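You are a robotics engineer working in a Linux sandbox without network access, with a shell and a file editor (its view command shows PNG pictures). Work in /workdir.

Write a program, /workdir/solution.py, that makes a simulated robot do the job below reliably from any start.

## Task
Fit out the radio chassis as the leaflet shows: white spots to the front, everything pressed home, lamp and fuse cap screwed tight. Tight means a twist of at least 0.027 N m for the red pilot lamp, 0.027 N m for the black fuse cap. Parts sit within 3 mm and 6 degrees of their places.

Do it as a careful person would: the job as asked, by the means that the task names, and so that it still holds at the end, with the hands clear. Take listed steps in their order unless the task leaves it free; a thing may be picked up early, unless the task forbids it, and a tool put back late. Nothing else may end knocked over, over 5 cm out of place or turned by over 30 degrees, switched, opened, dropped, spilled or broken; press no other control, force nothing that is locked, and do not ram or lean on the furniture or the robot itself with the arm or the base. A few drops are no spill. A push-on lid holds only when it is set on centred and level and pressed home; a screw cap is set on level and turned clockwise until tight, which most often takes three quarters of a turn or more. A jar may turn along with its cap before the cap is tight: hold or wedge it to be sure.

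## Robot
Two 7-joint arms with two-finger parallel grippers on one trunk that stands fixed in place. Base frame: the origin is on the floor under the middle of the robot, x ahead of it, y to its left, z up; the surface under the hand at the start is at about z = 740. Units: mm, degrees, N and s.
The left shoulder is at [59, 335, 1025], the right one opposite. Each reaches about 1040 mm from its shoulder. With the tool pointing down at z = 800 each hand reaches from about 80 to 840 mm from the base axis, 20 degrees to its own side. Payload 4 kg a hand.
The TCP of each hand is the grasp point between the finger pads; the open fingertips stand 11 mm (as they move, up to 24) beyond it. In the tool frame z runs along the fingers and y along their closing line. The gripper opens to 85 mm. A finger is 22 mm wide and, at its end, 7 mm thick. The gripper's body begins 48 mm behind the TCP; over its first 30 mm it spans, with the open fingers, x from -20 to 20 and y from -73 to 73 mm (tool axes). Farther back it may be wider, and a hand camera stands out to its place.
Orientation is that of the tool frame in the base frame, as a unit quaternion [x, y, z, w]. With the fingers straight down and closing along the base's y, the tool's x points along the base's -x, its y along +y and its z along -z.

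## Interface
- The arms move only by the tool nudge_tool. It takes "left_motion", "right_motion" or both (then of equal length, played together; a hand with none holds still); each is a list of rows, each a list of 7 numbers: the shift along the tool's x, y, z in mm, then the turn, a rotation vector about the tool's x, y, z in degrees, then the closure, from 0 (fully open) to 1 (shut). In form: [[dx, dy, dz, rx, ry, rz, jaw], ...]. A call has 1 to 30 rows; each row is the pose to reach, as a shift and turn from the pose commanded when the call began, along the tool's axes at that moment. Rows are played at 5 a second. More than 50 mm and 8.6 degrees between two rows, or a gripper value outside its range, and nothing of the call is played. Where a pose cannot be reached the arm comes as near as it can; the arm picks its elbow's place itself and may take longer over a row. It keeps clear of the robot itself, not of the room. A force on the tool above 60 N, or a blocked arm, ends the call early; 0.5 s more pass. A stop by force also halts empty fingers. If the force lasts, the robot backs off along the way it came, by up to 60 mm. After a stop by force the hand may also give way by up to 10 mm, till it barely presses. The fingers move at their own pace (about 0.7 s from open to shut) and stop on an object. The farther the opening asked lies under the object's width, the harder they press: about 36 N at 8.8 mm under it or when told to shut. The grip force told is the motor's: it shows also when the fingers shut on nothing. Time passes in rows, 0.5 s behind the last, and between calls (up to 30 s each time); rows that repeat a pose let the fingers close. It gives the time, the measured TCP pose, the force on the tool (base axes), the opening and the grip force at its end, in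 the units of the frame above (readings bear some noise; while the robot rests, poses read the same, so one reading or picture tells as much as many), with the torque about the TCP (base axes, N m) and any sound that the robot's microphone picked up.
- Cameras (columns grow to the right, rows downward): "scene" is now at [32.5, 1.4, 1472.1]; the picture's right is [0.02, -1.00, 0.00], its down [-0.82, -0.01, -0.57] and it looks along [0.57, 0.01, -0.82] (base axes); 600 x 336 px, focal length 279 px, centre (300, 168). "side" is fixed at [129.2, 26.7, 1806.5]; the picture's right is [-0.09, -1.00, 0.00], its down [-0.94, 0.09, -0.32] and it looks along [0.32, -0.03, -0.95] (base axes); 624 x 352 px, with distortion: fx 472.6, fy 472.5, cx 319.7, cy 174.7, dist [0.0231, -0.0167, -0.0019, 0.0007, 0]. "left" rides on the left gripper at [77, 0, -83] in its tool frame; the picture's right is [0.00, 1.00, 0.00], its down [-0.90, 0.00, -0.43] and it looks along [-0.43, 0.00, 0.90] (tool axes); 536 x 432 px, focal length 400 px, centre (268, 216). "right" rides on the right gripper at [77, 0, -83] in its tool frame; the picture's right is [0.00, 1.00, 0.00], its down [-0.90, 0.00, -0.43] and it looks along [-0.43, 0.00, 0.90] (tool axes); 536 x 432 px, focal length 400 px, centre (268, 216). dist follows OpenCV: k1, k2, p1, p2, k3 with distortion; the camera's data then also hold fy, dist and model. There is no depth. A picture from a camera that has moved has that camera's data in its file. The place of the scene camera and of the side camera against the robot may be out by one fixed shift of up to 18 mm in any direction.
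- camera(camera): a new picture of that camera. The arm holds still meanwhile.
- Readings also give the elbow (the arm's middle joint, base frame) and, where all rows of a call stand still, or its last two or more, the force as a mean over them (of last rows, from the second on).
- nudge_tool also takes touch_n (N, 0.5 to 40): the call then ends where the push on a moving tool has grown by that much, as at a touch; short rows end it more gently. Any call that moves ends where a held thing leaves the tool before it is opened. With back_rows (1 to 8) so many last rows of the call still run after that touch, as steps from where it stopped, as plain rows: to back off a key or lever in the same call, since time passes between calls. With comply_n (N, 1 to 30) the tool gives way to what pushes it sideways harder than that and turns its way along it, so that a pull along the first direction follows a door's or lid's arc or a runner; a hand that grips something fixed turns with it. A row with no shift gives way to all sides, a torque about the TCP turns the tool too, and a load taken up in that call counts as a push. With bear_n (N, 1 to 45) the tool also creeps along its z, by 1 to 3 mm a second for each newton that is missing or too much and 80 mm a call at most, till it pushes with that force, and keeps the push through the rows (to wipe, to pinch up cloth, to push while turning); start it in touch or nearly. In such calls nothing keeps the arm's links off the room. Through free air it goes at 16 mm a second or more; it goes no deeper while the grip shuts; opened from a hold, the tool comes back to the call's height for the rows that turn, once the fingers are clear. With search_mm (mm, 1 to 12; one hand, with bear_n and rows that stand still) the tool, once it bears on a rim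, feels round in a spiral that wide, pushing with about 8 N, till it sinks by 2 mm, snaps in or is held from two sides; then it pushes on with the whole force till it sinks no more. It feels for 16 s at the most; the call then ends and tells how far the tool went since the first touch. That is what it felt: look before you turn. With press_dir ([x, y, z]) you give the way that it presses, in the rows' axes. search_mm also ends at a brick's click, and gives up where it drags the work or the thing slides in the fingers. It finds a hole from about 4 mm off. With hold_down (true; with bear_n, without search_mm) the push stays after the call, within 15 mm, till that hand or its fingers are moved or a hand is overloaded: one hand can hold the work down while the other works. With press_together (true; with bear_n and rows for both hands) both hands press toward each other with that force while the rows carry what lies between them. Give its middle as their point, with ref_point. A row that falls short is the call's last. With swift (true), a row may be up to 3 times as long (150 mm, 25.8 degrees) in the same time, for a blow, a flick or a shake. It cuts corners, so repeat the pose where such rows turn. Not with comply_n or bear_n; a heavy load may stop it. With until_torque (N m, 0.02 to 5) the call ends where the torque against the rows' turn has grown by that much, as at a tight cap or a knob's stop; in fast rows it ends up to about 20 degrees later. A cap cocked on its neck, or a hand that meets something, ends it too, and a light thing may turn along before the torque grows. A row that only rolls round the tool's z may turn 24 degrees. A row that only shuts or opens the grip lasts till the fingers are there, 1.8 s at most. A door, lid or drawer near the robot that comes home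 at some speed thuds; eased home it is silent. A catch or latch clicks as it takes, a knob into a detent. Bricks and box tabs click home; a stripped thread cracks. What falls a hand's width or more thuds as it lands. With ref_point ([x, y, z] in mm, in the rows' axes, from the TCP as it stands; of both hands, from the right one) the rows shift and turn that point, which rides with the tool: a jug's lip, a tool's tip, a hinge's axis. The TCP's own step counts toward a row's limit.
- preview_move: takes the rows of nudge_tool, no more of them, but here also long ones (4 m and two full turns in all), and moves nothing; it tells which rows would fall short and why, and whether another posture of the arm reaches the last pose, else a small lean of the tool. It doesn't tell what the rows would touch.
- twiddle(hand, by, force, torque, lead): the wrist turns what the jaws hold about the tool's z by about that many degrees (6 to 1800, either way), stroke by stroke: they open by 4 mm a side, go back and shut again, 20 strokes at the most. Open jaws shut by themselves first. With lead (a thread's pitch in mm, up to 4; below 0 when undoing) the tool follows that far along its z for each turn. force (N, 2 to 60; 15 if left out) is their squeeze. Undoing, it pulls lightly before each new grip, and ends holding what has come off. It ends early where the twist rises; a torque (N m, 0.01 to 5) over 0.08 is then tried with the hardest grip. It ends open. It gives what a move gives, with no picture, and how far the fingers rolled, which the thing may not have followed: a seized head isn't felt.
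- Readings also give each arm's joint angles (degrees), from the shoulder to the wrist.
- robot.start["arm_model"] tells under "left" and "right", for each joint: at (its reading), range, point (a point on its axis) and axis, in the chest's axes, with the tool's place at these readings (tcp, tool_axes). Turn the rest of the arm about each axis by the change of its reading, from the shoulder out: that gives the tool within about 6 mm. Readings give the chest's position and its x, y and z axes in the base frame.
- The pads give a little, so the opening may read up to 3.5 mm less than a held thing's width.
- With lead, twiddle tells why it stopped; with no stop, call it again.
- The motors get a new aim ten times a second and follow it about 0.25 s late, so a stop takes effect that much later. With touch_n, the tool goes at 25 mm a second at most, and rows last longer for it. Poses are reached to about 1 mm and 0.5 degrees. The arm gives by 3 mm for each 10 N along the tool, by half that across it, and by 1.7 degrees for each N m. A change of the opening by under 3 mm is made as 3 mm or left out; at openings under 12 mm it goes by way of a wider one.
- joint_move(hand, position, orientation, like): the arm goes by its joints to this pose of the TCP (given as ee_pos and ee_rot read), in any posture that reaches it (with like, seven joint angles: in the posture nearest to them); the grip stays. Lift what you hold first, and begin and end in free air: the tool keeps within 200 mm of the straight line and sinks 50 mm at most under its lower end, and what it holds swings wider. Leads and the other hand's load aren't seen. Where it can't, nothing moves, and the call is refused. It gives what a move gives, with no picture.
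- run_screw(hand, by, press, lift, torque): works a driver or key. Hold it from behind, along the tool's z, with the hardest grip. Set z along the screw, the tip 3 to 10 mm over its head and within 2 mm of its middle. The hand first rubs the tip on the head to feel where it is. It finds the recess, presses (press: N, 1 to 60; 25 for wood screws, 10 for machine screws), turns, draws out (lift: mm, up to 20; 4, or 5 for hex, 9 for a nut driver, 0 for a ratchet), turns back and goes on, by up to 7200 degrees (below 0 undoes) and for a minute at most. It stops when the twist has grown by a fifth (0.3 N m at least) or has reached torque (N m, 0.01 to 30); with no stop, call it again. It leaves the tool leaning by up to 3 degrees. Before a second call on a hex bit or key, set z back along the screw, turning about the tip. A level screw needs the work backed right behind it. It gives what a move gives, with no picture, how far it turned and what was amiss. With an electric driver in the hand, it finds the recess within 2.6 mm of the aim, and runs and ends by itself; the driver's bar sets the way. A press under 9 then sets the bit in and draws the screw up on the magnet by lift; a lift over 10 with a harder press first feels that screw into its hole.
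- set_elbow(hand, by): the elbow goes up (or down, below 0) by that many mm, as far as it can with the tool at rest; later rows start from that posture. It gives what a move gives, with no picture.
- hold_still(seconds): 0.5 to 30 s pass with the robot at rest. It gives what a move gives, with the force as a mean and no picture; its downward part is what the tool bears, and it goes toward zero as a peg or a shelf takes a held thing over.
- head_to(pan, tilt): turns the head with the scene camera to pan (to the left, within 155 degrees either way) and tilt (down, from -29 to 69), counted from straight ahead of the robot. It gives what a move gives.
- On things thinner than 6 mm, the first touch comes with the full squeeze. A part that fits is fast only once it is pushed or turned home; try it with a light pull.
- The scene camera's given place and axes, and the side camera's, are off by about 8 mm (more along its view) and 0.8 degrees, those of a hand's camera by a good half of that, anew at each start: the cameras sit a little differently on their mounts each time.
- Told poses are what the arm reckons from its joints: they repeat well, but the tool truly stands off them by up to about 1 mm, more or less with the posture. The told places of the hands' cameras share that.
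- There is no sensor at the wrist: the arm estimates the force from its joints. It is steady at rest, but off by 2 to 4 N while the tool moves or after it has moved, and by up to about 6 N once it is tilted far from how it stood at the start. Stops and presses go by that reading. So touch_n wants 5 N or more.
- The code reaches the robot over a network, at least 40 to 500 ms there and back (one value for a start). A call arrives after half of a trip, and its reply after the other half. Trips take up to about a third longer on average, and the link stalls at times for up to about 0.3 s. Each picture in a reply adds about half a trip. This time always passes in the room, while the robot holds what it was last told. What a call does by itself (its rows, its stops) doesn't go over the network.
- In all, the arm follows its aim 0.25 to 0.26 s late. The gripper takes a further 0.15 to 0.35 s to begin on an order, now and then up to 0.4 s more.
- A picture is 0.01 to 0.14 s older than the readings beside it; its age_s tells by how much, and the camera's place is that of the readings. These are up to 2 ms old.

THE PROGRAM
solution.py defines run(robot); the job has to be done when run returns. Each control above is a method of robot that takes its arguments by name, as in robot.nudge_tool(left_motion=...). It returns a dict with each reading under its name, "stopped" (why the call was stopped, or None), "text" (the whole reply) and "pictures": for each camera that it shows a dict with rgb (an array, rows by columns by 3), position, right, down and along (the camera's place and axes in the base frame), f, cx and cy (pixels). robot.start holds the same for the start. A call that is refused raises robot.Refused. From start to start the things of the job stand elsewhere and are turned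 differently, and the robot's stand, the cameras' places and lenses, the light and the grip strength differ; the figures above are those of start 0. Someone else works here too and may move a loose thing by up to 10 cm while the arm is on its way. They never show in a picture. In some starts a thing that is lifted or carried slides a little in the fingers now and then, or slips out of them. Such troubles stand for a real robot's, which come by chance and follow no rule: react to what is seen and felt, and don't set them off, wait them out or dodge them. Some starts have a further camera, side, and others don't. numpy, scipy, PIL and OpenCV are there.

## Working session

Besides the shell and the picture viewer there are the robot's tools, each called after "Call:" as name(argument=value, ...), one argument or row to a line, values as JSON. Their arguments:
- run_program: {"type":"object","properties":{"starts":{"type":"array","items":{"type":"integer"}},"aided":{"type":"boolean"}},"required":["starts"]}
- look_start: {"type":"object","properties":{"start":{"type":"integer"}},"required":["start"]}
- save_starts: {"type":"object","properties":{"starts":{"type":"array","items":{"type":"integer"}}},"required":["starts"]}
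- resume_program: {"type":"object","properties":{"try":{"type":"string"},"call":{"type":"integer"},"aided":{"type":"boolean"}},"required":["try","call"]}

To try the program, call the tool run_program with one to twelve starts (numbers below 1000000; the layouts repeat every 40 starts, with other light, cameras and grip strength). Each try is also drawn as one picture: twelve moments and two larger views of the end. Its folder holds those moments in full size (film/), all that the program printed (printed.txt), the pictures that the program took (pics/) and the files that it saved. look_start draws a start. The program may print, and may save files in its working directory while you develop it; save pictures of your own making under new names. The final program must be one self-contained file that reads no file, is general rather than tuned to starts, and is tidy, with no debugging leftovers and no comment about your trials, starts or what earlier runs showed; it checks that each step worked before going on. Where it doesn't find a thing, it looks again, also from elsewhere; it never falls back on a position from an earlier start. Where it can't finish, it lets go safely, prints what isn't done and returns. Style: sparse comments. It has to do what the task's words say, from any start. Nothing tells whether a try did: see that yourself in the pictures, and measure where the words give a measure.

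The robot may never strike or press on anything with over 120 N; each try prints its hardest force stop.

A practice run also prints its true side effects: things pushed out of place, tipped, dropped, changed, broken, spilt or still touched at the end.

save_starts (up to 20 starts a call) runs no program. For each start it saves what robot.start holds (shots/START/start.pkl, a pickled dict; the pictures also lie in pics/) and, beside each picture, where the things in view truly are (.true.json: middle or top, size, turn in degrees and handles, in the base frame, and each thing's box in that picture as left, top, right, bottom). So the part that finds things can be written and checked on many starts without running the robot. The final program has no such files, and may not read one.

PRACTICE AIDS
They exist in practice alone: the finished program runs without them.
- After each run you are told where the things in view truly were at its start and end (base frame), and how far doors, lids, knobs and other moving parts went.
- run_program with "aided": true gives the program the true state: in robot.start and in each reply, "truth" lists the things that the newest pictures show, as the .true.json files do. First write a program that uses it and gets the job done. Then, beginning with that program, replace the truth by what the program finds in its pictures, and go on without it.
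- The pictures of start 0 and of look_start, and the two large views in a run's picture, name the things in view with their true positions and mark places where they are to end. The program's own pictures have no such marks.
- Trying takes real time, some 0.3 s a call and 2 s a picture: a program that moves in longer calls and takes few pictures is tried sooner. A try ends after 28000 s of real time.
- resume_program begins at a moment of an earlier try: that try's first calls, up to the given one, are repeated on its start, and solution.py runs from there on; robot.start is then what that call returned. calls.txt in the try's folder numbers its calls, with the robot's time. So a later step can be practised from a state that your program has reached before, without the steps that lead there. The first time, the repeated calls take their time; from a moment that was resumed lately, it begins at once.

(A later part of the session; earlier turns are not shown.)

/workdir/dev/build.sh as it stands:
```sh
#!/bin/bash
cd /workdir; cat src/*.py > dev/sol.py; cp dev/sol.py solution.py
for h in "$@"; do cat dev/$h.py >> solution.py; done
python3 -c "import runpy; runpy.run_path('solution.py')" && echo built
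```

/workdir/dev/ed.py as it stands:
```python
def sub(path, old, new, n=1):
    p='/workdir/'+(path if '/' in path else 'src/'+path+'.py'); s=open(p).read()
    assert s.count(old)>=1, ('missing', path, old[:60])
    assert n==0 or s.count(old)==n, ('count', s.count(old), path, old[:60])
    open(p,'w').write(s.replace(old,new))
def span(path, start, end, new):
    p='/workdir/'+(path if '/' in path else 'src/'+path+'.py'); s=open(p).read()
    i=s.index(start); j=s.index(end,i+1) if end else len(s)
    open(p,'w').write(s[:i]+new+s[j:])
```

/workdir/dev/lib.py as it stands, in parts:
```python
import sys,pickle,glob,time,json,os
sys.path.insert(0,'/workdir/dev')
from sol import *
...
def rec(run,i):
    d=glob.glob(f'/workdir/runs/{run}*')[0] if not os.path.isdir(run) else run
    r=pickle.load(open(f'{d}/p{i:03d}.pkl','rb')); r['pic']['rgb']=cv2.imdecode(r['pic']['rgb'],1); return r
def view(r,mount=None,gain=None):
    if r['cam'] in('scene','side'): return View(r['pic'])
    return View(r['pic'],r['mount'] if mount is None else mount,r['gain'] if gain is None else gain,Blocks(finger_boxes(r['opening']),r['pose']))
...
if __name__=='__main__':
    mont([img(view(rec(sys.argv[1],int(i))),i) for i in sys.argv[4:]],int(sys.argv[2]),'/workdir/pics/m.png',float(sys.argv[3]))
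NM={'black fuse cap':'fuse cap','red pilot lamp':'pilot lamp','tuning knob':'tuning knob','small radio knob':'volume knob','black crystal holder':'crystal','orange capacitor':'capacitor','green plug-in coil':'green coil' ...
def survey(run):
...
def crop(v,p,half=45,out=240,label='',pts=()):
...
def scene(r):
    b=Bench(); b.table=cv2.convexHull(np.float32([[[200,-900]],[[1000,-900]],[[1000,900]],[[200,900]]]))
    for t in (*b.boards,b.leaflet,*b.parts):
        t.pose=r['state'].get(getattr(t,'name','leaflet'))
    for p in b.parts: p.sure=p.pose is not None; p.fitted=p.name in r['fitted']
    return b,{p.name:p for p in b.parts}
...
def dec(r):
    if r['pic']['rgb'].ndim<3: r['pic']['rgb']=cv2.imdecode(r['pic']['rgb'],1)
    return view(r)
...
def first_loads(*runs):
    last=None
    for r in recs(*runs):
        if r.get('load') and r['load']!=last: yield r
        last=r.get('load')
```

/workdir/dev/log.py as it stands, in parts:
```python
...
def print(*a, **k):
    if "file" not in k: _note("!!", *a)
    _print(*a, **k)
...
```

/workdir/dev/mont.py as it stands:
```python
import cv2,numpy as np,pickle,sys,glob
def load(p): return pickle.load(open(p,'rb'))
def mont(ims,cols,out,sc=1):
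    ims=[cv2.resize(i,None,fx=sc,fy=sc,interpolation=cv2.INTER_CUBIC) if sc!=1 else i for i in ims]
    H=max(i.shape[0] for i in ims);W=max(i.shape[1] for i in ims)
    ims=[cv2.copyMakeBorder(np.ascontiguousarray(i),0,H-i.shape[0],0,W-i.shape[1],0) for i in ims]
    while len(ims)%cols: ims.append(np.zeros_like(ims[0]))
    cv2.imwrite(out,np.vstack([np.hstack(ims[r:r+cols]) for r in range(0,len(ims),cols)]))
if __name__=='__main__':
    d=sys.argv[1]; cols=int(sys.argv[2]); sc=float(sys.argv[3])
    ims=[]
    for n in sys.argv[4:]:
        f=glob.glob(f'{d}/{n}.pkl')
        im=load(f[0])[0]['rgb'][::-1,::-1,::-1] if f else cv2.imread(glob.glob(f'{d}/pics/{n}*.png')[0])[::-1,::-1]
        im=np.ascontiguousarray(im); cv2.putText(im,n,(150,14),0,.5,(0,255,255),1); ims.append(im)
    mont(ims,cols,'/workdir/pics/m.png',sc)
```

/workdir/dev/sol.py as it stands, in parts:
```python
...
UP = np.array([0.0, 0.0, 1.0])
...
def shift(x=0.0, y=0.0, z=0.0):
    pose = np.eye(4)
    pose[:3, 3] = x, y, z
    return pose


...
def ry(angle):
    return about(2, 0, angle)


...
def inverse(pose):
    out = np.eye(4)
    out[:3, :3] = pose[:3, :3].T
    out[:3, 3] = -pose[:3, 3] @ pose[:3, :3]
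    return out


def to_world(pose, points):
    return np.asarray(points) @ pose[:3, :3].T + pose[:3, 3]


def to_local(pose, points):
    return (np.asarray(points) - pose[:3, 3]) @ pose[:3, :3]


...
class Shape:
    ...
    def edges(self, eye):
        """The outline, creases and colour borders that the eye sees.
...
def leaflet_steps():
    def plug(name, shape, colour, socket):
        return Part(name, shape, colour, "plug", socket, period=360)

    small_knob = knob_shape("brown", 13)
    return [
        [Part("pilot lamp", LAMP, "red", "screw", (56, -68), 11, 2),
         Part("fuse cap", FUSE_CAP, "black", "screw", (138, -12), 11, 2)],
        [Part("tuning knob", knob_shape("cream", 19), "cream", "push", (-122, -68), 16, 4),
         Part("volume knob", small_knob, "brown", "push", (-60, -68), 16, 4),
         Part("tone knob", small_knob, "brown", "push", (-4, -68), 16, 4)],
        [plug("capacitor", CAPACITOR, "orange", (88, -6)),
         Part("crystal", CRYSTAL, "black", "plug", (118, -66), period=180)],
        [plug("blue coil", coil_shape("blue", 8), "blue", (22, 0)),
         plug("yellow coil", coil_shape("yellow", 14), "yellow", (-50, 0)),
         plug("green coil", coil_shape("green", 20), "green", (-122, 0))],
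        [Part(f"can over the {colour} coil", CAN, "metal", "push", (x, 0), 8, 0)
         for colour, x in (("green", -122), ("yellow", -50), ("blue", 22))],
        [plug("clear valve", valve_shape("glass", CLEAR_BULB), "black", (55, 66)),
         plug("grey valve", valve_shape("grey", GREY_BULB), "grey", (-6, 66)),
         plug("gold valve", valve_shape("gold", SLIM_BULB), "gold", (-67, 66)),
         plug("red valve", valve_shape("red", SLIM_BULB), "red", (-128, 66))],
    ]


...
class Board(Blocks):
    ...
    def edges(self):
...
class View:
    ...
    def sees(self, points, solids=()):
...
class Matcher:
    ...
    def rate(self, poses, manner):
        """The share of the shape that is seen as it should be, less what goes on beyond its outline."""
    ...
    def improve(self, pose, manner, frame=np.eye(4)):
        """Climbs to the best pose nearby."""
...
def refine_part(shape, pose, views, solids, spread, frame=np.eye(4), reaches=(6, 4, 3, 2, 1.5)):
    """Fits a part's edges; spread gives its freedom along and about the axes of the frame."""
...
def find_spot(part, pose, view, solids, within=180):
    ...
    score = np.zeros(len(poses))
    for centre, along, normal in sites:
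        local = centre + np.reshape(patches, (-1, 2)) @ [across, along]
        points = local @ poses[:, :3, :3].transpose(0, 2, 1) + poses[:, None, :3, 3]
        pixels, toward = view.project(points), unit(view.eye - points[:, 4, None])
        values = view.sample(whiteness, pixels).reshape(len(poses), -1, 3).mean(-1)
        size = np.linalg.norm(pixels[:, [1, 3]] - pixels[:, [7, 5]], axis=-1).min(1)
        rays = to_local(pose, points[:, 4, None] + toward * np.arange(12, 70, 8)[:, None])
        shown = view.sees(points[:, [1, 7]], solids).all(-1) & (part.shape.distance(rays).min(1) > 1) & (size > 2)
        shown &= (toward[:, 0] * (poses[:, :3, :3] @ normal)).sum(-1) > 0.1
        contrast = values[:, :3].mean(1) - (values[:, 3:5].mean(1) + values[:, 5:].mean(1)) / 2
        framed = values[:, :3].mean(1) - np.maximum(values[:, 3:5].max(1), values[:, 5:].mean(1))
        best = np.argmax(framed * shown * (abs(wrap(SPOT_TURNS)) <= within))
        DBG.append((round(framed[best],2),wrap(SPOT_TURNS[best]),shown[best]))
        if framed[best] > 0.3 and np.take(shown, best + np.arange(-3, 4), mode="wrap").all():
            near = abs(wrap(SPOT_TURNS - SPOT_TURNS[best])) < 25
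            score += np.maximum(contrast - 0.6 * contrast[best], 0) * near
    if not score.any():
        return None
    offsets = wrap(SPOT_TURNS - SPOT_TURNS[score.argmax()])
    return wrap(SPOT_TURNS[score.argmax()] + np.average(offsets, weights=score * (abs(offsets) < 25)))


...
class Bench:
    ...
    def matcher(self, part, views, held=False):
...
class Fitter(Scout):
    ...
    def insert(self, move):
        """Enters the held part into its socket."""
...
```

```bash
cd /workdir && cat > /tmp/e.py <<'E'
import sys; sys.path.insert(0,'/workdir/dev')
from ed import *
sub('d_find','framed[best] > 0.3 ','framed[best] > 0.15 + within / 900 ')
sub('d_find','view.sees(points[:, [1, 7]], solids)','view.sees(points[:, 10::3], solids)')
E
python3 /tmp/e.py; dev/build.sh log; cat > dev/t_load.py <<'E'
from lib import *
rng=np.random.default_rng(1)
for r in first_loads('014'):
    v=dec(r); b,P=scene(r); p=P[r['load']]; true=r['pose']@inverse(r['grasp']); m=b.matcher(p,[v],held=True); out=f"{r['id'][4:]} {p.name[:9]:9}"
    for sl in ((0,0,0),(0,5,0),(3,0,0),(0,0,7)):
        pad=r['pose']@shift(z=12); prior=pad@shift(sl[0],0,-sl[1])@ry(sl[2])@inverse(pad)@true
        slid = np.array([shift(z=-drop) @ prior for drop in range(0, 31, 3)])
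        slid = m.improve(slid[m.rate(slid, "held").argmax()], "held", r['pose'])[0]
        out+=' |'
        for start,spread,re in((prior,(.25,.25,.25,.2,.25,.5),(3,2,1.5)),(prior,(2,.4,3,.5,4,1),(12,8,6,4,3,2,1.5)),(slid,(3,.5,4,1,5,1),(6,4,3,2,1.5))):
            pose,s=refine_part(p.shape,start,[v],[],spread,r['pose'],re); e=(pose-true)[:3,3]@r['pose'][:3,:3]
            out+=f" {m.rate(pose[None],'held')[0]*100:3.0f}/{s*100:2.0f}({e[0]:2.0f},{e[2]:2.0f})"
    print(out)
E
python3 dev/t_load.py | cut -c1-220
```

```text
built
120.023 pilot lam |  16/52(-0,-0)  15/89(-0,-1)  25/25(-1,14) |   8/19( 0,-5)  15/89( 1,-2)  26/23(-3,16) |  14/20( 3, 0)  15/85( 1,-2)  28/21(-9,22) |  17/34( 3,-0)  17/79( 1, 0)  23/28(-7,24)
120.025 fuse cap  |  46/40( 0, 0)  47/61(-2, 2)  49/76(-4, 4) |  24/19(-0,-5)  33/32( 2,-3)  49/81(-4, 4) |  41/21( 3,-0)  42/58( 2,-1)  43/24( 1, 1) |  43/36( 3,-0)  46/54( 2, 0)  48/85(-3, 5)
120.027 tuning kn |  -8/19(-0,-0)  -6/69(-1, 0)  -6/63(-2, 1) | -14/13( 0,-5)  -7/69(-0,-1)  -6/59(-3, 2) | -16/20( 3, 0)  -7/27( 1,-2)  -6/60(-2, 1) | -12/11( 2,-0)  -7/71(-0,-1)  -6/59(-3, 2)
120.029 volume kn |  35/47(-0,-0)  35/56(-0,-1)  42/26(-9, 7) |  25/21(-0,-5)  33/57( 1,-2)  39/34(-2, 2) |  25/ 9( 3,-0)  31/60( 2,-3)  41/33(-6, 5) |  29/13( 2,-0)  30/41( 2,-2)  43/34(-7, 8)
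120.031 tone knob |  39/44(-0,-0)  41/59(-0,-1)  48/35(-9, 7) |  32/15(-0,-5)  40/60( 1,-1)  50/29(-9, 9) |  32/10( 3,-0)  39/58( 1,-1)  47/37(-6, 5) |  35/15( 2,-0)  40/46( 1,-1)  48/32(-8, 8)
120.034 capacitor |  38/26(-0,-0)  38/67( 1, 1)  45/44(-4, 7) |  36/24(-0,-5)  37/45( 4,-4)  45/44(-4, 7) |  35/23( 3, 0)  38/68( 1, 1)  42/40(-1, 6) |  39/32( 6,-0)  39/36( 3,-1)  44/26( 2,12)
120.044 crystal   |  35/27(-0,-0)  36/62( 1, 2)  37/68( 2, 1) |  21/ 2(-0,-5)  27/56( 0,-3)  38/69( 3, 1) |  37/ 0( 3,-0)  40/55( 5,-1)  36/63( 5,-1) |  41/33( 4,-0)  39/62( 3, 0)  36/72( 1, 2)
120.050 blue coil |  57/55( 0, 0)  56/66( 0, 1)  56/58(-0, 1) |  32/20( 0,-5)  52/42( 0,-1)  56/60(-0, 1) |  47/27( 3,-0)  56/63( 0, 1)  56/61(-0, 1) |  54/39(-0,-0)  56/64( 0, 1)  58/62(-0, 1)
120.053 blue coil |  40/63( 0, 0)  38/68(-1, 2)  38/62(-1, 2) |  25/32(-0,-5)  38/56(-1, 0)  38/70(-1, 2) |  26/35( 3,-0)  38/62(-0, 2)  38/68(-1, 2) |  39/43( 4,-6)  39/68( 2,-1)  38/66(-1, 2)
120.056 blue coil |  45/51( 0, 0)  47/67(-1, 1)  46/63(-1, 1) |  35/22( 0,-5)  41/48( 2,-5)  46/63(-1, 1) |  35/18( 3,-0)  46/58(-0, 0)  46/64(-2, 1) |  43/24( 6,-0)  47/57( 2, 1)  46/66( 1, 1)
120.064 yellow co |  40/69(-0,-0)  41/70(-0,-0)  47/67(-0, 0) |  37/24(-0,-5)  41/66(-0,-0)  47/68(-0,-0) |  37/33( 3, 0)  41/68(-0,-0)  47/68(-0,-0) |  41/66(-1, 0)  41/69(-0, 0)  41/69(-0,-0)
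120.067 yellow co |  14/41(-0,-0)  18/61( 0, 1)  16/52(-1, 3) |  10/29( 0,-5)  13/41( 2,-6)  19/62( 1, 1) |  10/25( 3,-0)  19/57( 1,-0)  16/70(-1, 3) |  19/38( 3,-5)  16/53( 3,-2)  18/64( 0, 1)
120.070 yellow co |  32/42( 0, 0)  34/66( 2, 1)  34/62(-4, 2) |  24/22( 0,-5)  30/61( 1,-4)  34/68(-2, 1) |  30/22( 3,-0)  33/67(-1, 0)  35/61(-2, 1) |  33/35( 5,-0)  34/64( 2, 1)  35/65( 2, 1)
120.073 green coi |  33/56(-0,-0)  34/63(-1,-0)  36/55(-2, 1) |  27/23( 0,-5)  32/49( 2,-5)  36/56(-5, 2) |  26/17( 3, 0)  33/61(-2,-1)  38/65( 1, 0) |  36/12( 5,-0)  37/67( 2, 0)  37/51(-1, 1)
120.075 can over  |  37/53( 0, 0)  36/74( 0,-0)  39/34(-2, 8) |  32/48( 0,-5)  36/76( 0,-1)  38/66(-0, 1) |  36/ 7( 3, 0)  36/74( 1,-1)  39/33(-2, 7) |  37/15( 5,-0)  36/78( 0,-0)  40/34(-2, 8)
120.077 can over  |  29/60(-0,-0)  29/80( 1,-1)  33/27( 2,12) |  25/42( 0,-5)  29/78( 1,-1)  32/26( 2, 8) |  30/11( 3, 0)  29/79( 1,-1)  33/23( 2,13) |  29/21( 5,-0)  29/79( 1,-1)  33/20(-5,14)
120.079 can over  |  37/51( 0,-0)  36/62( 0,-0)  38/23(-2, 8) |  31/38( 0,-5)  36/68( 0,-1)  38/26(-2, 8) |  35/ 5( 3, 0)  37/65( 0,-1)  38/37(-2, 6) |  37/15( 5,-0)  36/68( 0,-0)  39/ 7(-9, 9)
120.082 clear val |  26/53( 0, 0)  26/49( 1,-1)  42/33(12,-3) |  23/35( 0,-5)  33/42( 4,-5)  40/38(11,-1) |  23/26( 3, 0)  25/52( 2,-1)  39/39(11,-5) |  34/38( 9,-1)  35/45( 8, 0)  43/39(13,-3)
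120.093 grey valv |  23/52( 0, 0)  23/56(-0, 0)  24/45(-6, 9) |  22/29( 0,-5)  21/63(-1,-1)  23/50(-1, 3) |  18/27( 3, 0)  23/54(-0, 0)  23/40( 0,-1) |  20/21( 5,-7)  23/54( 0,-0)  24/31( 3,-1)
120.095 grey valv |  31/46(-0,-0)  32/37(-1, 1)  41/41(10,-4) |  31/29( 0,-5)  30/56( 2,-5)  36/38( 3,-0) |  25/22( 3,-0)  20/49(-3,-1)  42/39( 9,-1) |  34/28( 9,-1)  33/41( 1, 0)  42/40(11,-1)
120.097 gold valv |  15/49( 0, 0)  17/63(-0, 0)  17/67( 1,-0) |  14/20(-0,-5)  17/63( 0,-0)  16/61( 2,-1) |  12/22( 3, 0)  17/63( 1,-0)  16/63( 2,-1) |   9/30( 5, 6)  17/63( 0, 0)  17/63( 0,-0)
120.103 gold valv |  41/43( 0, 0)  42/55( 3,-1)  50/41( 6, 4) |  36/21( 0,-5)  41/51( 3,-2)  47/40( 5, 3) |  38/31( 3,-0)  40/49( 3,-3)  45/51( 1, 6) |  44/33( 7,-0)  41/55( 4,-2)  48/42( 6, 3)
120.106 red valve |  37/54( 0,-0)  37/60( 0,-1)  46/41( 2, 7) |  34/30( 0,-5)  34/64(-2,-3)  46/40( 2, 7) |  33/33( 3, 0)  36/59( 0,-1)  43/44( 2, 5) |  39/29( 8,-0)  37/61( 0,-0)  44/44(-1, 8)
120.179 grey valv |  27/31(-0,-0)  28/44(-3, 1)  34/24( 1,25) |  25/17(-0,-5)  30/37( 2,-5)  34/24( 2,25) |  23/24( 3, 0)  28/51(-3, 0)  34/24( 6,22) |  27/23( 9,-3)  28/50(-2, 0)  33/35( 4,24)
122.023 pilot lam |  21/30(-0,-0)  21/96(-1,-0)  33/30(-6,21) |  12/22(-0,-5)  20/88( 0,-2)  35/38(-7,18) |  23/24( 3,-0)  20/85( 0,-2)  32/40(-3,19) |  24/45( 3,-0)  25/85( 0, 0)  30/38(-0,16)
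122.025 fuse cap  |  50/32( 0, 0)  49/40( 0, 1)  52/40(-4, 6) |  38/12( 0,-5)  48/36( 2,-3)  55/41(-6, 6) |  48/22( 3, 0)  48/36( 1,-1)  53/33(-1, 7) |  51/33( 3,-0)  49/38( 2,-0)  52/22(-1, 9)
122.027 tuning kn |  -4/64(-0,-0)  -3/73(-0,-0)  -2/42(-5, 8) |  -6/23(-0,-5)  -4/69( 1,-1)  -3/50(-6, 6) |  -9/18( 3, 0)  -4/66( 1,-1)  -3/42(-5, 8) |  -4/23( 2,-0)  -4/67( 1,-1)  -3/77(-1, 0)
122.029 volume kn |  19/28(-0, 0)  22/54(-0,-0)  25/53(-6, 5) |  11/28(-0,-5)  20/25( 1,-2)  27/48(-9, 9) |  15/22( 3,-0)  20/52( 1,-1)  26/53(-6, 5) |  20/28( 2,-0)  19/32( 1, 0)  25/50(-6, 6)
122.043 volume kn |  39/68(-0,-0)  41/52( 1, 1)  41/63( 0, 2) |  18/11( 0,-5)  39/60( 1,-1)  44/50(-1, 4) |  28/23( 3, 0)  40/63( 2, 0)  44/49(-3, 7) |  40/39( 1, 1)  40/62( 1, 1)  40/61( 0, 0)
122.045 volume kn |  10/36( 0, 0)  14/79( 0, 1)  11/24( 2, 4) |   7/25(-0,-5)  13/29( 0,-4)  11/49( 4,-2) |   9/18( 3,-0)  14/65( 3,-2)  11/26( 3, 3) |   9/40( 2,-1)  14/58( 3,-1)  16/30( 8,-0)
122.047 tone knob |  39/42(-0,-0)  40/49(-0,-0)  41/50(-3, 2) |  28/21( 0,-5)  39/56( 1,-2)  43/33(-8, 7) |  31/15( 3, 0)  38/52( 2,-2)  41/39(-3, 3) |  36/20( 2,-0)  36/52( 2,-2)  43/30(-5, 7)
122.051 capacitor |  59/62( 0, 0)  59/82(-0, 1)  59/85(-0, 1) |  38/14( 0,-5)  59/82(-0, 1)  60/72(-1, 3) |  60/21( 3, 0)  59/82(-0, 1)  61/72(-2, 3) |  62/18(-1, 0)  62/86(-0, 1)  63/88(-0, 1)
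122.053 capacitor |  39/66(-0,-0)  39/64(-0,-0)  43/50(-4,12) |  32/22( 0,-5)  37/58( 1,-5)  42/67(-3, 7) |  33/40( 3,-0)  40/71( 2,-2)  42/65(-2, 7) |  39/33( 3,-6)  40/74( 3,-4)  44/45(-3,10)
122.055 capacitor |  36/34( 0, 0)  37/63(-2, 2)  40/42(-6, 4) |  31/17(-0,-5)  32/25( 1,-4)  40/38(-6, 4) |  31/24( 3,-0)  36/41( 4,-0)  41/52(-2, 6) |  36/24( 6,-0)  37/43( 5, 1)  45/27(23, 9)
122.063 capacitor |  39/64(-0,-0)  39/68(-1, 0)  42/35( 3, 6) |  33/23( 0,-5)  40/49(-1, 2)  43/36(-10, 5) |  33/15( 3,-0)  39/69(-1, 0)  45/35( 8, 8) |  40/39( 6,-0)  40/54(-1, 3)  48/26( 8,15)
122.071 capacitor |  39/56( 0, 0)  40/67(-1, 1)  43/42(-6, 4) |  32/22(-0,-5)  37/46( 0, 0)  44/45(-9, 5) |  33/23( 3,-0)  39/69(-0, 1)  41/57(-1, 4) |  37/34( 6,-0)  41/45( 0, 3)  42/59(-1, 5)
122.076 crystal   |  36/57( 0, 0)  40/70(-1, 3)  41/83(-2, 4) |  24/18(-0,-5)  22/32(-1,-5)  41/83(-2, 4) |  18/16( 3,-0)  36/73(-1, 2)  41/81(-2, 4) |  33/41( 4,-4)  34/52( 3,-1)  39/63( 0, 3)
122.086 crystal   |  14/15(-0,-0)  21/45(-1, 3)  28/24( 2,18) |   0/22( 0,-5)   5/40( 3,-5)  25/33( 3,23) |  12/29( 3, 0)  18/55(-1,-1)  30/16( 2,19) |  10/22( 3,-0)  21/45(-1, 3)  28/17( 1,21)
122.091 capacitor |  38/46(-0, 0)  39/70(-1, 0)  44/45(-5, 6) |  32/20( 0,-5)  38/49(-0, 1)  44/39(-13, 7) |  33/16( 3, 0)  39/69(-1, 0)  44/35(-9, 5) |  39/38( 6,-0)  39/51(-0, 2)  41/19(11, 5)
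122.099 capacitor |  35/20( 0, 0)  39/57(-1, 2)  44/39(-12, 8) |  31/16( 0,-5)  33/25( 2,-3)  45/38(-8, 9) |  35/15( 3, 0)  39/55(-1, 2)  44/42(-8, 6) |  34/10( 6,-0)  40/44( 0, 4)  44/25( 4,15)
122.112 capacitor |  34/28( 0,-0)  39/31( 0, 5)  43/38(-11, 8) |  29/25(-0,-5)  28/18( 1,-4)  44/33(-14,11) |  37/25( 3,-0)  38/58(-0, 3)  39/34( 9, 2) |  34/17( 6,-0)  39/30( 2, 5)  42/27( 9,11)
122.119 capacitor |  32/45( 0, 0)  32/70(-1, 2)  33/63(-4, 5) |  27/43( 0,-5)  31/50( 1,-3)  34/58(-4, 5) |  26/22( 3, 0)  32/70(-1, 2)  34/66(-3, 4) |  29/37( 6,-5)  31/72(-0, 1)  39/30(-3,13)
122.128 capacitor |  36/60(-0, 0)  36/63(-0, 0)  41/37(-7, 4) |  30/24(-0,-5)  38/53(-0, 2)  42/39( 1,10) |  31/18( 3,-0)  36/63(-0,-0)  42/38( 6, 8) |  38/35( 6,-0)  38/41( 4, 1)  43/34( 5,13)
122.134 blue coil |  37/54(-0, 0)  40/75(-1, 1)  41/72(-2, 1) |  29/24(-0,-5)  40/67( 1, 1)  41/73(-2, 2) |  28/18( 3, 0)  39/79(-1, 1)  41/73(-2, 1) |  35/26( 6,-0)  40/67( 1, 2)  41/71(-1, 1)
122.137 yellow co |  26/50(-0,-0)  26/63(-1, 0)  31/36(-10, 2) |  18/13( 0,-5)  28/60( 1, 0)  28/55(-5, 3) |  22/12( 3,-0)  26/67(-1, 0)  27/61(-3, 1) |  28/31( 5,-0)  29/59( 1, 1)  28/61( 1, 1)
122.143 green coi |  24/47(-0,-0)  24/58(-1,-0)  29/45(-5, 3) |  19/21(-0,-5)  29/66( 2, 0)  29/50(-5, 3) |  21/16( 3, 0)  24/54(-0,-0)  29/50(-5, 3) |  28/28( 5,-0)  29/65( 2, 1)  33/44(-0, 8)
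122.145 can over  |  33/61(-0,-0)  33/82( 0,-0)  36/35(-1,31) |  27/44(-0,-5)  33/84( 0,-1)  34/36( 1,20) |  31/14( 3, 0)  33/86( 0,-0)  35/42(-1,30) |  32/16( 5,-0)  33/82( 0,-0)  37/22( 1,35)
122.147 can over  |  28/52(-0,-0)  28/89( 1,-0)  32/28( 2,31) |  25/29(-0,-5)  28/90( 1,-0)  31/35( 2,31) |  27/23( 3, 0)  28/89( 1,-0)  33/27( 5,19) |  28/46( 5,-1)  28/91( 1,-0)  33/22( 2,32)
122.149 can over  |  24/45( 0, 0)  24/85( 1,-0)  24/83( 1, 0) |  25/27( 0,-5)  24/84( 1,-0)  30/32( 8,17) |  24/38( 3, 0)  24/85( 1,-0)  26/29( 7, 7) |  25/16( 5,-0)  24/83( 1,-0)  31/32( 9,22)
122.151 clear val |  31/37(-0,-0)  31/60(-4, 5)  37/25(-9, 8) |  29/34(-0,-5)  30/57(-4, 3)  37/24(-10, 9) |  26/19( 3, 0)  30/59(-4, 4)  37/36(-5, 9) |  30/33( 6,-6)  32/47(-3, 5)  35/34( 0, 1)
122.157 clear val |  35/39( 0, 0)  37/60(-3, 5)  41/24(-9, 8) |  34/33( 0,-5)  34/56(-3, 2)  41/24(-10, 9) |  32/17( 3, 0)  36/57(-3, 4)  40/30(-7,12) |  33/29( 6,-6)  36/54(-3, 4)  39/34(-4, 8)
122.163 clear val |  19/33(-0,-0)  16/46( 0,-0)  30/41( 6, 4) |  19/32( 0,-5)   8/52(-1,-1)  29/38(10, 4) |  11/33( 3,-0)  10/47( 0,-1)  30/42( 5, 4) |  27/27( 9,-0)  22/38( 6, 1)  30/40( 7, 4)
122.185 grey valv |  28/42(-0,-0)  30/49( 1, 1)  39/36( 9,10) |  24/20( 0,-5)  26/48( 3,-4)  41/36(10,12) |  24/36( 3, 0)  27/46( 1, 1)  39/30( 8,14) |  31/36( 8,-0)  30/43( 2, 1)  41/40(10,13)
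122.187 gold valv |  11/45( 0,-0)  11/53( 2,-2)  13/47( 0,-1) |   1/12(-0,-5)  11/57( 3,-2)  11/53( 2,-2) |   9/27( 3,-0)  10/59( 3,-2)  16/49(-4, 0) |   4/31( 6, 6)  10/61( 3,-2)  15/49(-2, 0)
122.193 gold valv |  39/55(-0,-0)  41/65( 1, 0)  43/52( 1, 3) |  34/30( 0,-5)  38/53( 3,-5)  43/53( 1, 4) |  38/35( 3,-0)  36/57(-1,-2)  43/49( 1, 3) |  42/31( 8,-1)  41/65( 1,-0)  46/42( 1, 6)
122.198 red valve |  50/51(-0,-0)  51/51( 1,-1)  53/30(-5, 6) |  44/24( 0,-5)  49/35( 1,-3)  52/35(-3, 4) |  46/20( 3,-0)  50/52( 2,-2)  52/38(-4, 5) |  48/36( 1,-4)  50/53( 1,-3)  54/26(-6, 8)
122.201 red valve |  27/57(-0, 0)  28/66(-0, 1)  34/25(-7,13) |  27/30( 0,-5)  27/67(-0, 0)  35/25(-14,16) |  22/24( 3, 0)  28/68(-0, 0)  34/31(-11,13) |  25/29( 7,-5)  28/67( 0, 0)  34/24(-8,12)
122.207 red valve |  36/41(-0,-0)  34/55(-1,-2)  45/50( 1, 6) |  33/31(-0,-5)  35/45( 3,-5)  50/45( 3, 8) |  35/26( 3,-0)  33/58(-1,-3)  46/51( 1, 5) |  42/22( 8,-0)  36/49(-1,-1)  46/50( 1, 6)
123.023 pilot lam |  14/96(-0,-0)  14/96( 0,-0)  23/23(-3,17) |   3/ 4( 0,-5)  14/96( 1,-1)  23/18(-7,21) |  13/29( 3, 0)  14/96( 1,-2)  23/22(-4,17) |  17/46( 3,-0)  16/86( 1, 1)  23/23(-6,22)
123.025 fuse cap  |  50/ 7(-0, 0)  50/73(-2, 2)  52/88(-3, 5) |  29/10( 0,-5)  36/53( 1,-3)  52/60(-9,10) |  46/10( 3, 0)  48/22( 0,-1)  51/78(-4, 5) |  47/67( 3,-0)  47/56( 3, 0)  52/88(-4, 7)
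123.028 tuning kn |   9/27( 0, 0)  10/66(-0, 1)  10/47(-4, 5) |   3/21( 0,-5)   9/66( 0, 1)  11/42(-7, 8) |   7/12( 3,-0)   7/25( 2,-1)  11/49(-4, 5) |   9/20( 2,-0)   9/52( 1, 0)  11/34(-5, 9)
123.030 volume kn |  45/49( 0, 0)  43/62(-0,-0)  52/29(-8, 8) |  42/23( 0,-5)  41/68( 1,-2)  53/26(-10, 9) |  35/ 5( 3, 0)  39/74( 2,-2)  51/34(-5, 5) |  43/26( 2,-0)  41/42( 1,-1)  53/25(-8,11)
123.032 tone knob |  30/23( 0, 0)  32/58( 1,-0)  40/20(-10,10) |  25/16( 0,-5)  28/18( 1,-4)  41/20(-12,12) |  25/17( 3,-0)  30/52( 2,-2)  38/22(-8, 8) |  32/38( 2,-0)  32/37( 1,-0)  38/27(-6, 8)
123.039 capacitor |  41/32(-0,-0)  41/63(-1,-0)  43/47( 1, 4) |  34/34(-0,-5)  41/46(-1,-0)  43/46(-5, 5) |  36/21( 3, 0)  40/64(-1,-1)  44/61(-2, 4) |  42/39( 6,-0)  42/45( 1, 2)  45/40( 1,11)
123.041 crystal   |  31/41(-0,-0)  33/84(-1,-0)  33/85(-1, 0) |  26/29( 0,-5)  32/79(-0,-1)  33/84(-1,-1) |  12/19( 3, 0)  18/91(-4,-3)  33/84(-1,-1) |  23/29(-1,-3)  33/84(-1,-1)  33/85(-1, 0)
123.049 crystal   |  24/15(-0,-0)  23/87( 1, 3)  26/50(-6, 6) |  17/30(-0,-5)  14/60( 2,-7)  24/73(-1, 4) |  26/31( 3,-0)  22/61( 4, 2)  28/69(-2, 7) |  24/25( 4,-3)  24/75( 2, 3)  26/50(-6, 6)
123.056 crystal   |  33/54( 0,-0)  34/85(-1, 2)  45/37(-3,26) |  18/47( 0,-5)  23/42( 2,-4)  42/32( 0,23) |  30/ 9( 3,-0)  30/65(-3,-1)  42/35( 2,13) |  27/38( 3,-0)  33/70(-1, 2)  37/40( 3,21)
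123.059 blue coil |  33/83( 0, 0)  33/83(-0, 0)  38/42(-12,10) |  34/24(-0,-5)  33/83(-0, 0)  42/57(-3,-4) |  19/36( 3,-0)  33/84(-0, 0)  42/36(-19,17) |   5/42( 4, 3)   5/54( 3, 2)  42/55(-3,-4)
123.061 blue coil |  43/38(-0,-0)  44/76(-2, 2)  44/74(-3, 2) |  33/24(-0,-5)  44/67( 1, 2)  44/75(-3, 2) |  34/20( 3,-0)  45/79(-2, 2)  44/74(-3, 2) |  38/44( 6,-0)  44/70( 1, 2)  44/75(-3, 2)
123.064 yellow co |  11/66(-0,-0)  10/83( 1,-1)  25/64(-7, 3) |  -1/ 7( 0,-5)  10/89( 3,-2)   7/73(-3, 0) |   3/61( 3,-0)  10/84( 1,-1)  35/51(-10, 5) |  19/45( 6, 5)  17/96( 5, 8)  28/96( 7,10)
123.068 yellow co |  11/61(-0,-0)  15/72( 2, 1)  23/48(-4,32) |   8/17( 0,-5)  12/59( 3,-4)  22/50(-4,29) |   8/17( 3, 0)  12/75(-1, 0)  21/55(-3,25) |  12/42( 5,-0)  15/75( 2, 1)  24/53(-2,36)
123.076 green coi |  34/60(-0, 0)  33/69(-1, 0)  34/64(-2, 1) |  24/31( 0,-5)  32/69(-1, 0)  34/61(-1, 1) |  29/21( 3, 0)  32/68(-0,-0)  34/63(-2, 1) |  37/33( 5,-0)  38/68( 2, 1)  38/57( 1, 2)
123.080 can over  |  36/47( 0,-0)  36/74( 1,-1)  38/48(-2, 4) |  30/40( 0,-5)  36/76( 1,-1)  37/53(-1, 2) |  36/22( 3, 0)  36/77( 1,-1)  37/65(-0, 1) |  36/17( 5,-1)  36/74( 1,-1)  37/65(-0, 1)
123.082 can over  |  28/24(-0,-0)  28/71( 1, 1)  32/23( 0,13) |  24/ 9( 0,-5)  28/75( 1, 1)  32/24( 0,13) |  28/20( 3,-0)  28/75( 1, 1)  31/24( 4,14) |  28/10( 5,-0)  28/69( 1, 2)  31/23( 1,11)
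123.084 can over  |  40/53(-0,-0)  40/76( 1,-0)  40/25(-14, 5) |  34/31( 0,-5)  40/79( 1,-1)  40/24(-14, 5) |  39/ 6( 3, 0)  39/65( 1,-1)  40/66(-0,-1) |  39/14( 5,-0)  39/76( 1,-0)  41/45(-4, 1)
123.090 clear val |  41/48(-0,-0)  43/68(-2, 4)  49/39(-6,-8) |  42/49( 0,-5)  42/60(-2, 3)  48/39(-9,-6) |  36/34( 3,-0)  43/69(-2, 4)  48/37(-10,-5) |  38/42( 5,-7)  43/64(-2, 3)  50/42(-4,-9)
123.096 clear val |  18/46(-0, 0)  11/49(-3, 0)  39/57( 6,-4) |  25/43(-0,-5)  17/41( 0,-5)  39/58( 7,-7) |   7/48( 3,-0)   6/57( 1, 0)  39/56( 6,-4) |  33/41( 9,-1)  32/48( 9, 1)  41/43(13,-7)
123.102 grey valv |  30/23(-0, 0)  32/50( 0, 6)  36/56(-6, 4) |  27/35(-0,-5)  29/49( 0,-4)  37/56(-6, 4) |  31/37( 3, 0)  31/55( 2, 6)  36/57(-5, 4) |  30/40(-0, 9)  33/52( 1, 6)  35/55(-5, 4)
123.105 grey valv |   0/58(-0,-0)   1/66( 1,-1)   7/22(-10, 3) |   2/15( 0,-5)   2/40( 0,-2)   6/23(-10, 2) |   1/19( 3, 0)   1/29( 6,-3)   6/23(-10, 5) |   3/47( 2,-3)   2/43( 3,-4)   8/30(-4,-6)
123.107 grey valv |  24/51(-0,-0)  18/53(-1,-1)  36/44(10,-4) |  27/38( 0,-5)  14/59(-1,-3)  29/39( 6,-9) |  16/36( 3, 0)  15/56(-1,-2)  37/37(10,-4) |  28/38( 9,-1)  26/56( 0, 0)  36/39(10, 0)
123.115 grey valv |  25/53( 0,-0)  27/53(-1,-1)  34/40( 5,-2) |  26/37( 0,-5)  26/49( 2,-5)  34/45( 7,-5) |  18/40( 3, 0)  18/61(-1,-3)  34/47( 7,-4) |  29/35( 9,-1)  26/62( 1, 0)  35/41( 7, 1)
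123.123 grey valv |  24/57(-0,-0)  26/57(-0, 0)  36/43( 7, 3) |  24/32(-0,-5)  26/48( 3,-3)  34/43( 8,-1) |  18/34( 3,-0)  19/55(-0,-1)  33/42( 8,-1) |  29/36( 9,-0)  26/62( 1, 1)  36/47( 7, 1)
123.128 gold valv |  32/64( 0, 0)  32/60( 1, 0)  41/34(-7,13) |  30/45(-0,-5)  29/50( 2,-7)  40/35(-9,12) |  28/24( 3,-0)  32/62( 1, 0)  41/39(-8,13) |  29/38( 7,-5)  32/62( 1, 0)  40/44(-4,12)
123.131 gold valv |  36/46( 0, 0)  37/57( 0,-0)  45/59( 1, 6) |  31/32(-0,-5)  39/52( 4,-4)  46/56( 1, 7) |  38/37( 3,-0)  36/62( 0,-2)  46/53( 1, 6) |  42/36( 7,-1)  39/60( 2, 0)  46/56( 0, 8)
123.139 red valve |  38/55( 0, 0)  35/60(-1,-1)  43/51( 0, 5) |  33/30( 0,-5)  35/50( 3,-5)  45/46( 1, 6) |  35/38( 3,-0)  35/66(-1,-2)  42/51( 1, 3) |  41/31( 8,-1)  38/54( 1, 0)  47/47( 3, 8)
123.144 grey valv |  26/45( 0,-0)  29/56(-0, 0)  37/43( 7,-1) |  28/39( 0,-5)  20/55(-1,-2)  37/45(10,-5) |  21/34( 3,-0)  20/58(-1,-2)  37/43( 7,-2) |  29/42( 9,-0)  28/55( 0, 1)  37/44(10,-3)
```

```bash
cd /workdir && cat > /tmp/v.py <<'E'
import sys; sys.path.insert(0,'/workdir/dev')
from lib import *
ims=[]
def dense(shape,pose,v):
    P,T,_=shape.edges(to_local(pose,v.eye)); return to_world(pose,np.concatenate([P+T*k for k in(-.3,-.15,0,.15,.3)]))
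for s,i,name in((122,151,None),(123,90,None),(120,93,None),(122,201,None),(120,83,'grey valve'),(120,87,'grey valve'),(123,85,'clear valve'),(122,38,'volume knob'),(123,42,'crystal'),(122,77,'crystal'),(122,76,None),(120,24,'fuse cap')):
    r=rec(f'014_start{s}',i); v=view(r); b,P=scene(r); p=P[name or r['load']]; pose=p.pose
    ims.append(crop(v,to_world(pose,UP*p.shape.height*.5),max(22,p.shape.height*.56),390,f'{s}.{i}',[(dense(p.shape,pose,v),(0,255,0))]))
mont(ims,4,'/workdir/pics/m.png',1)
E
python3 /tmp/v.py
```

```text
(no output)
```

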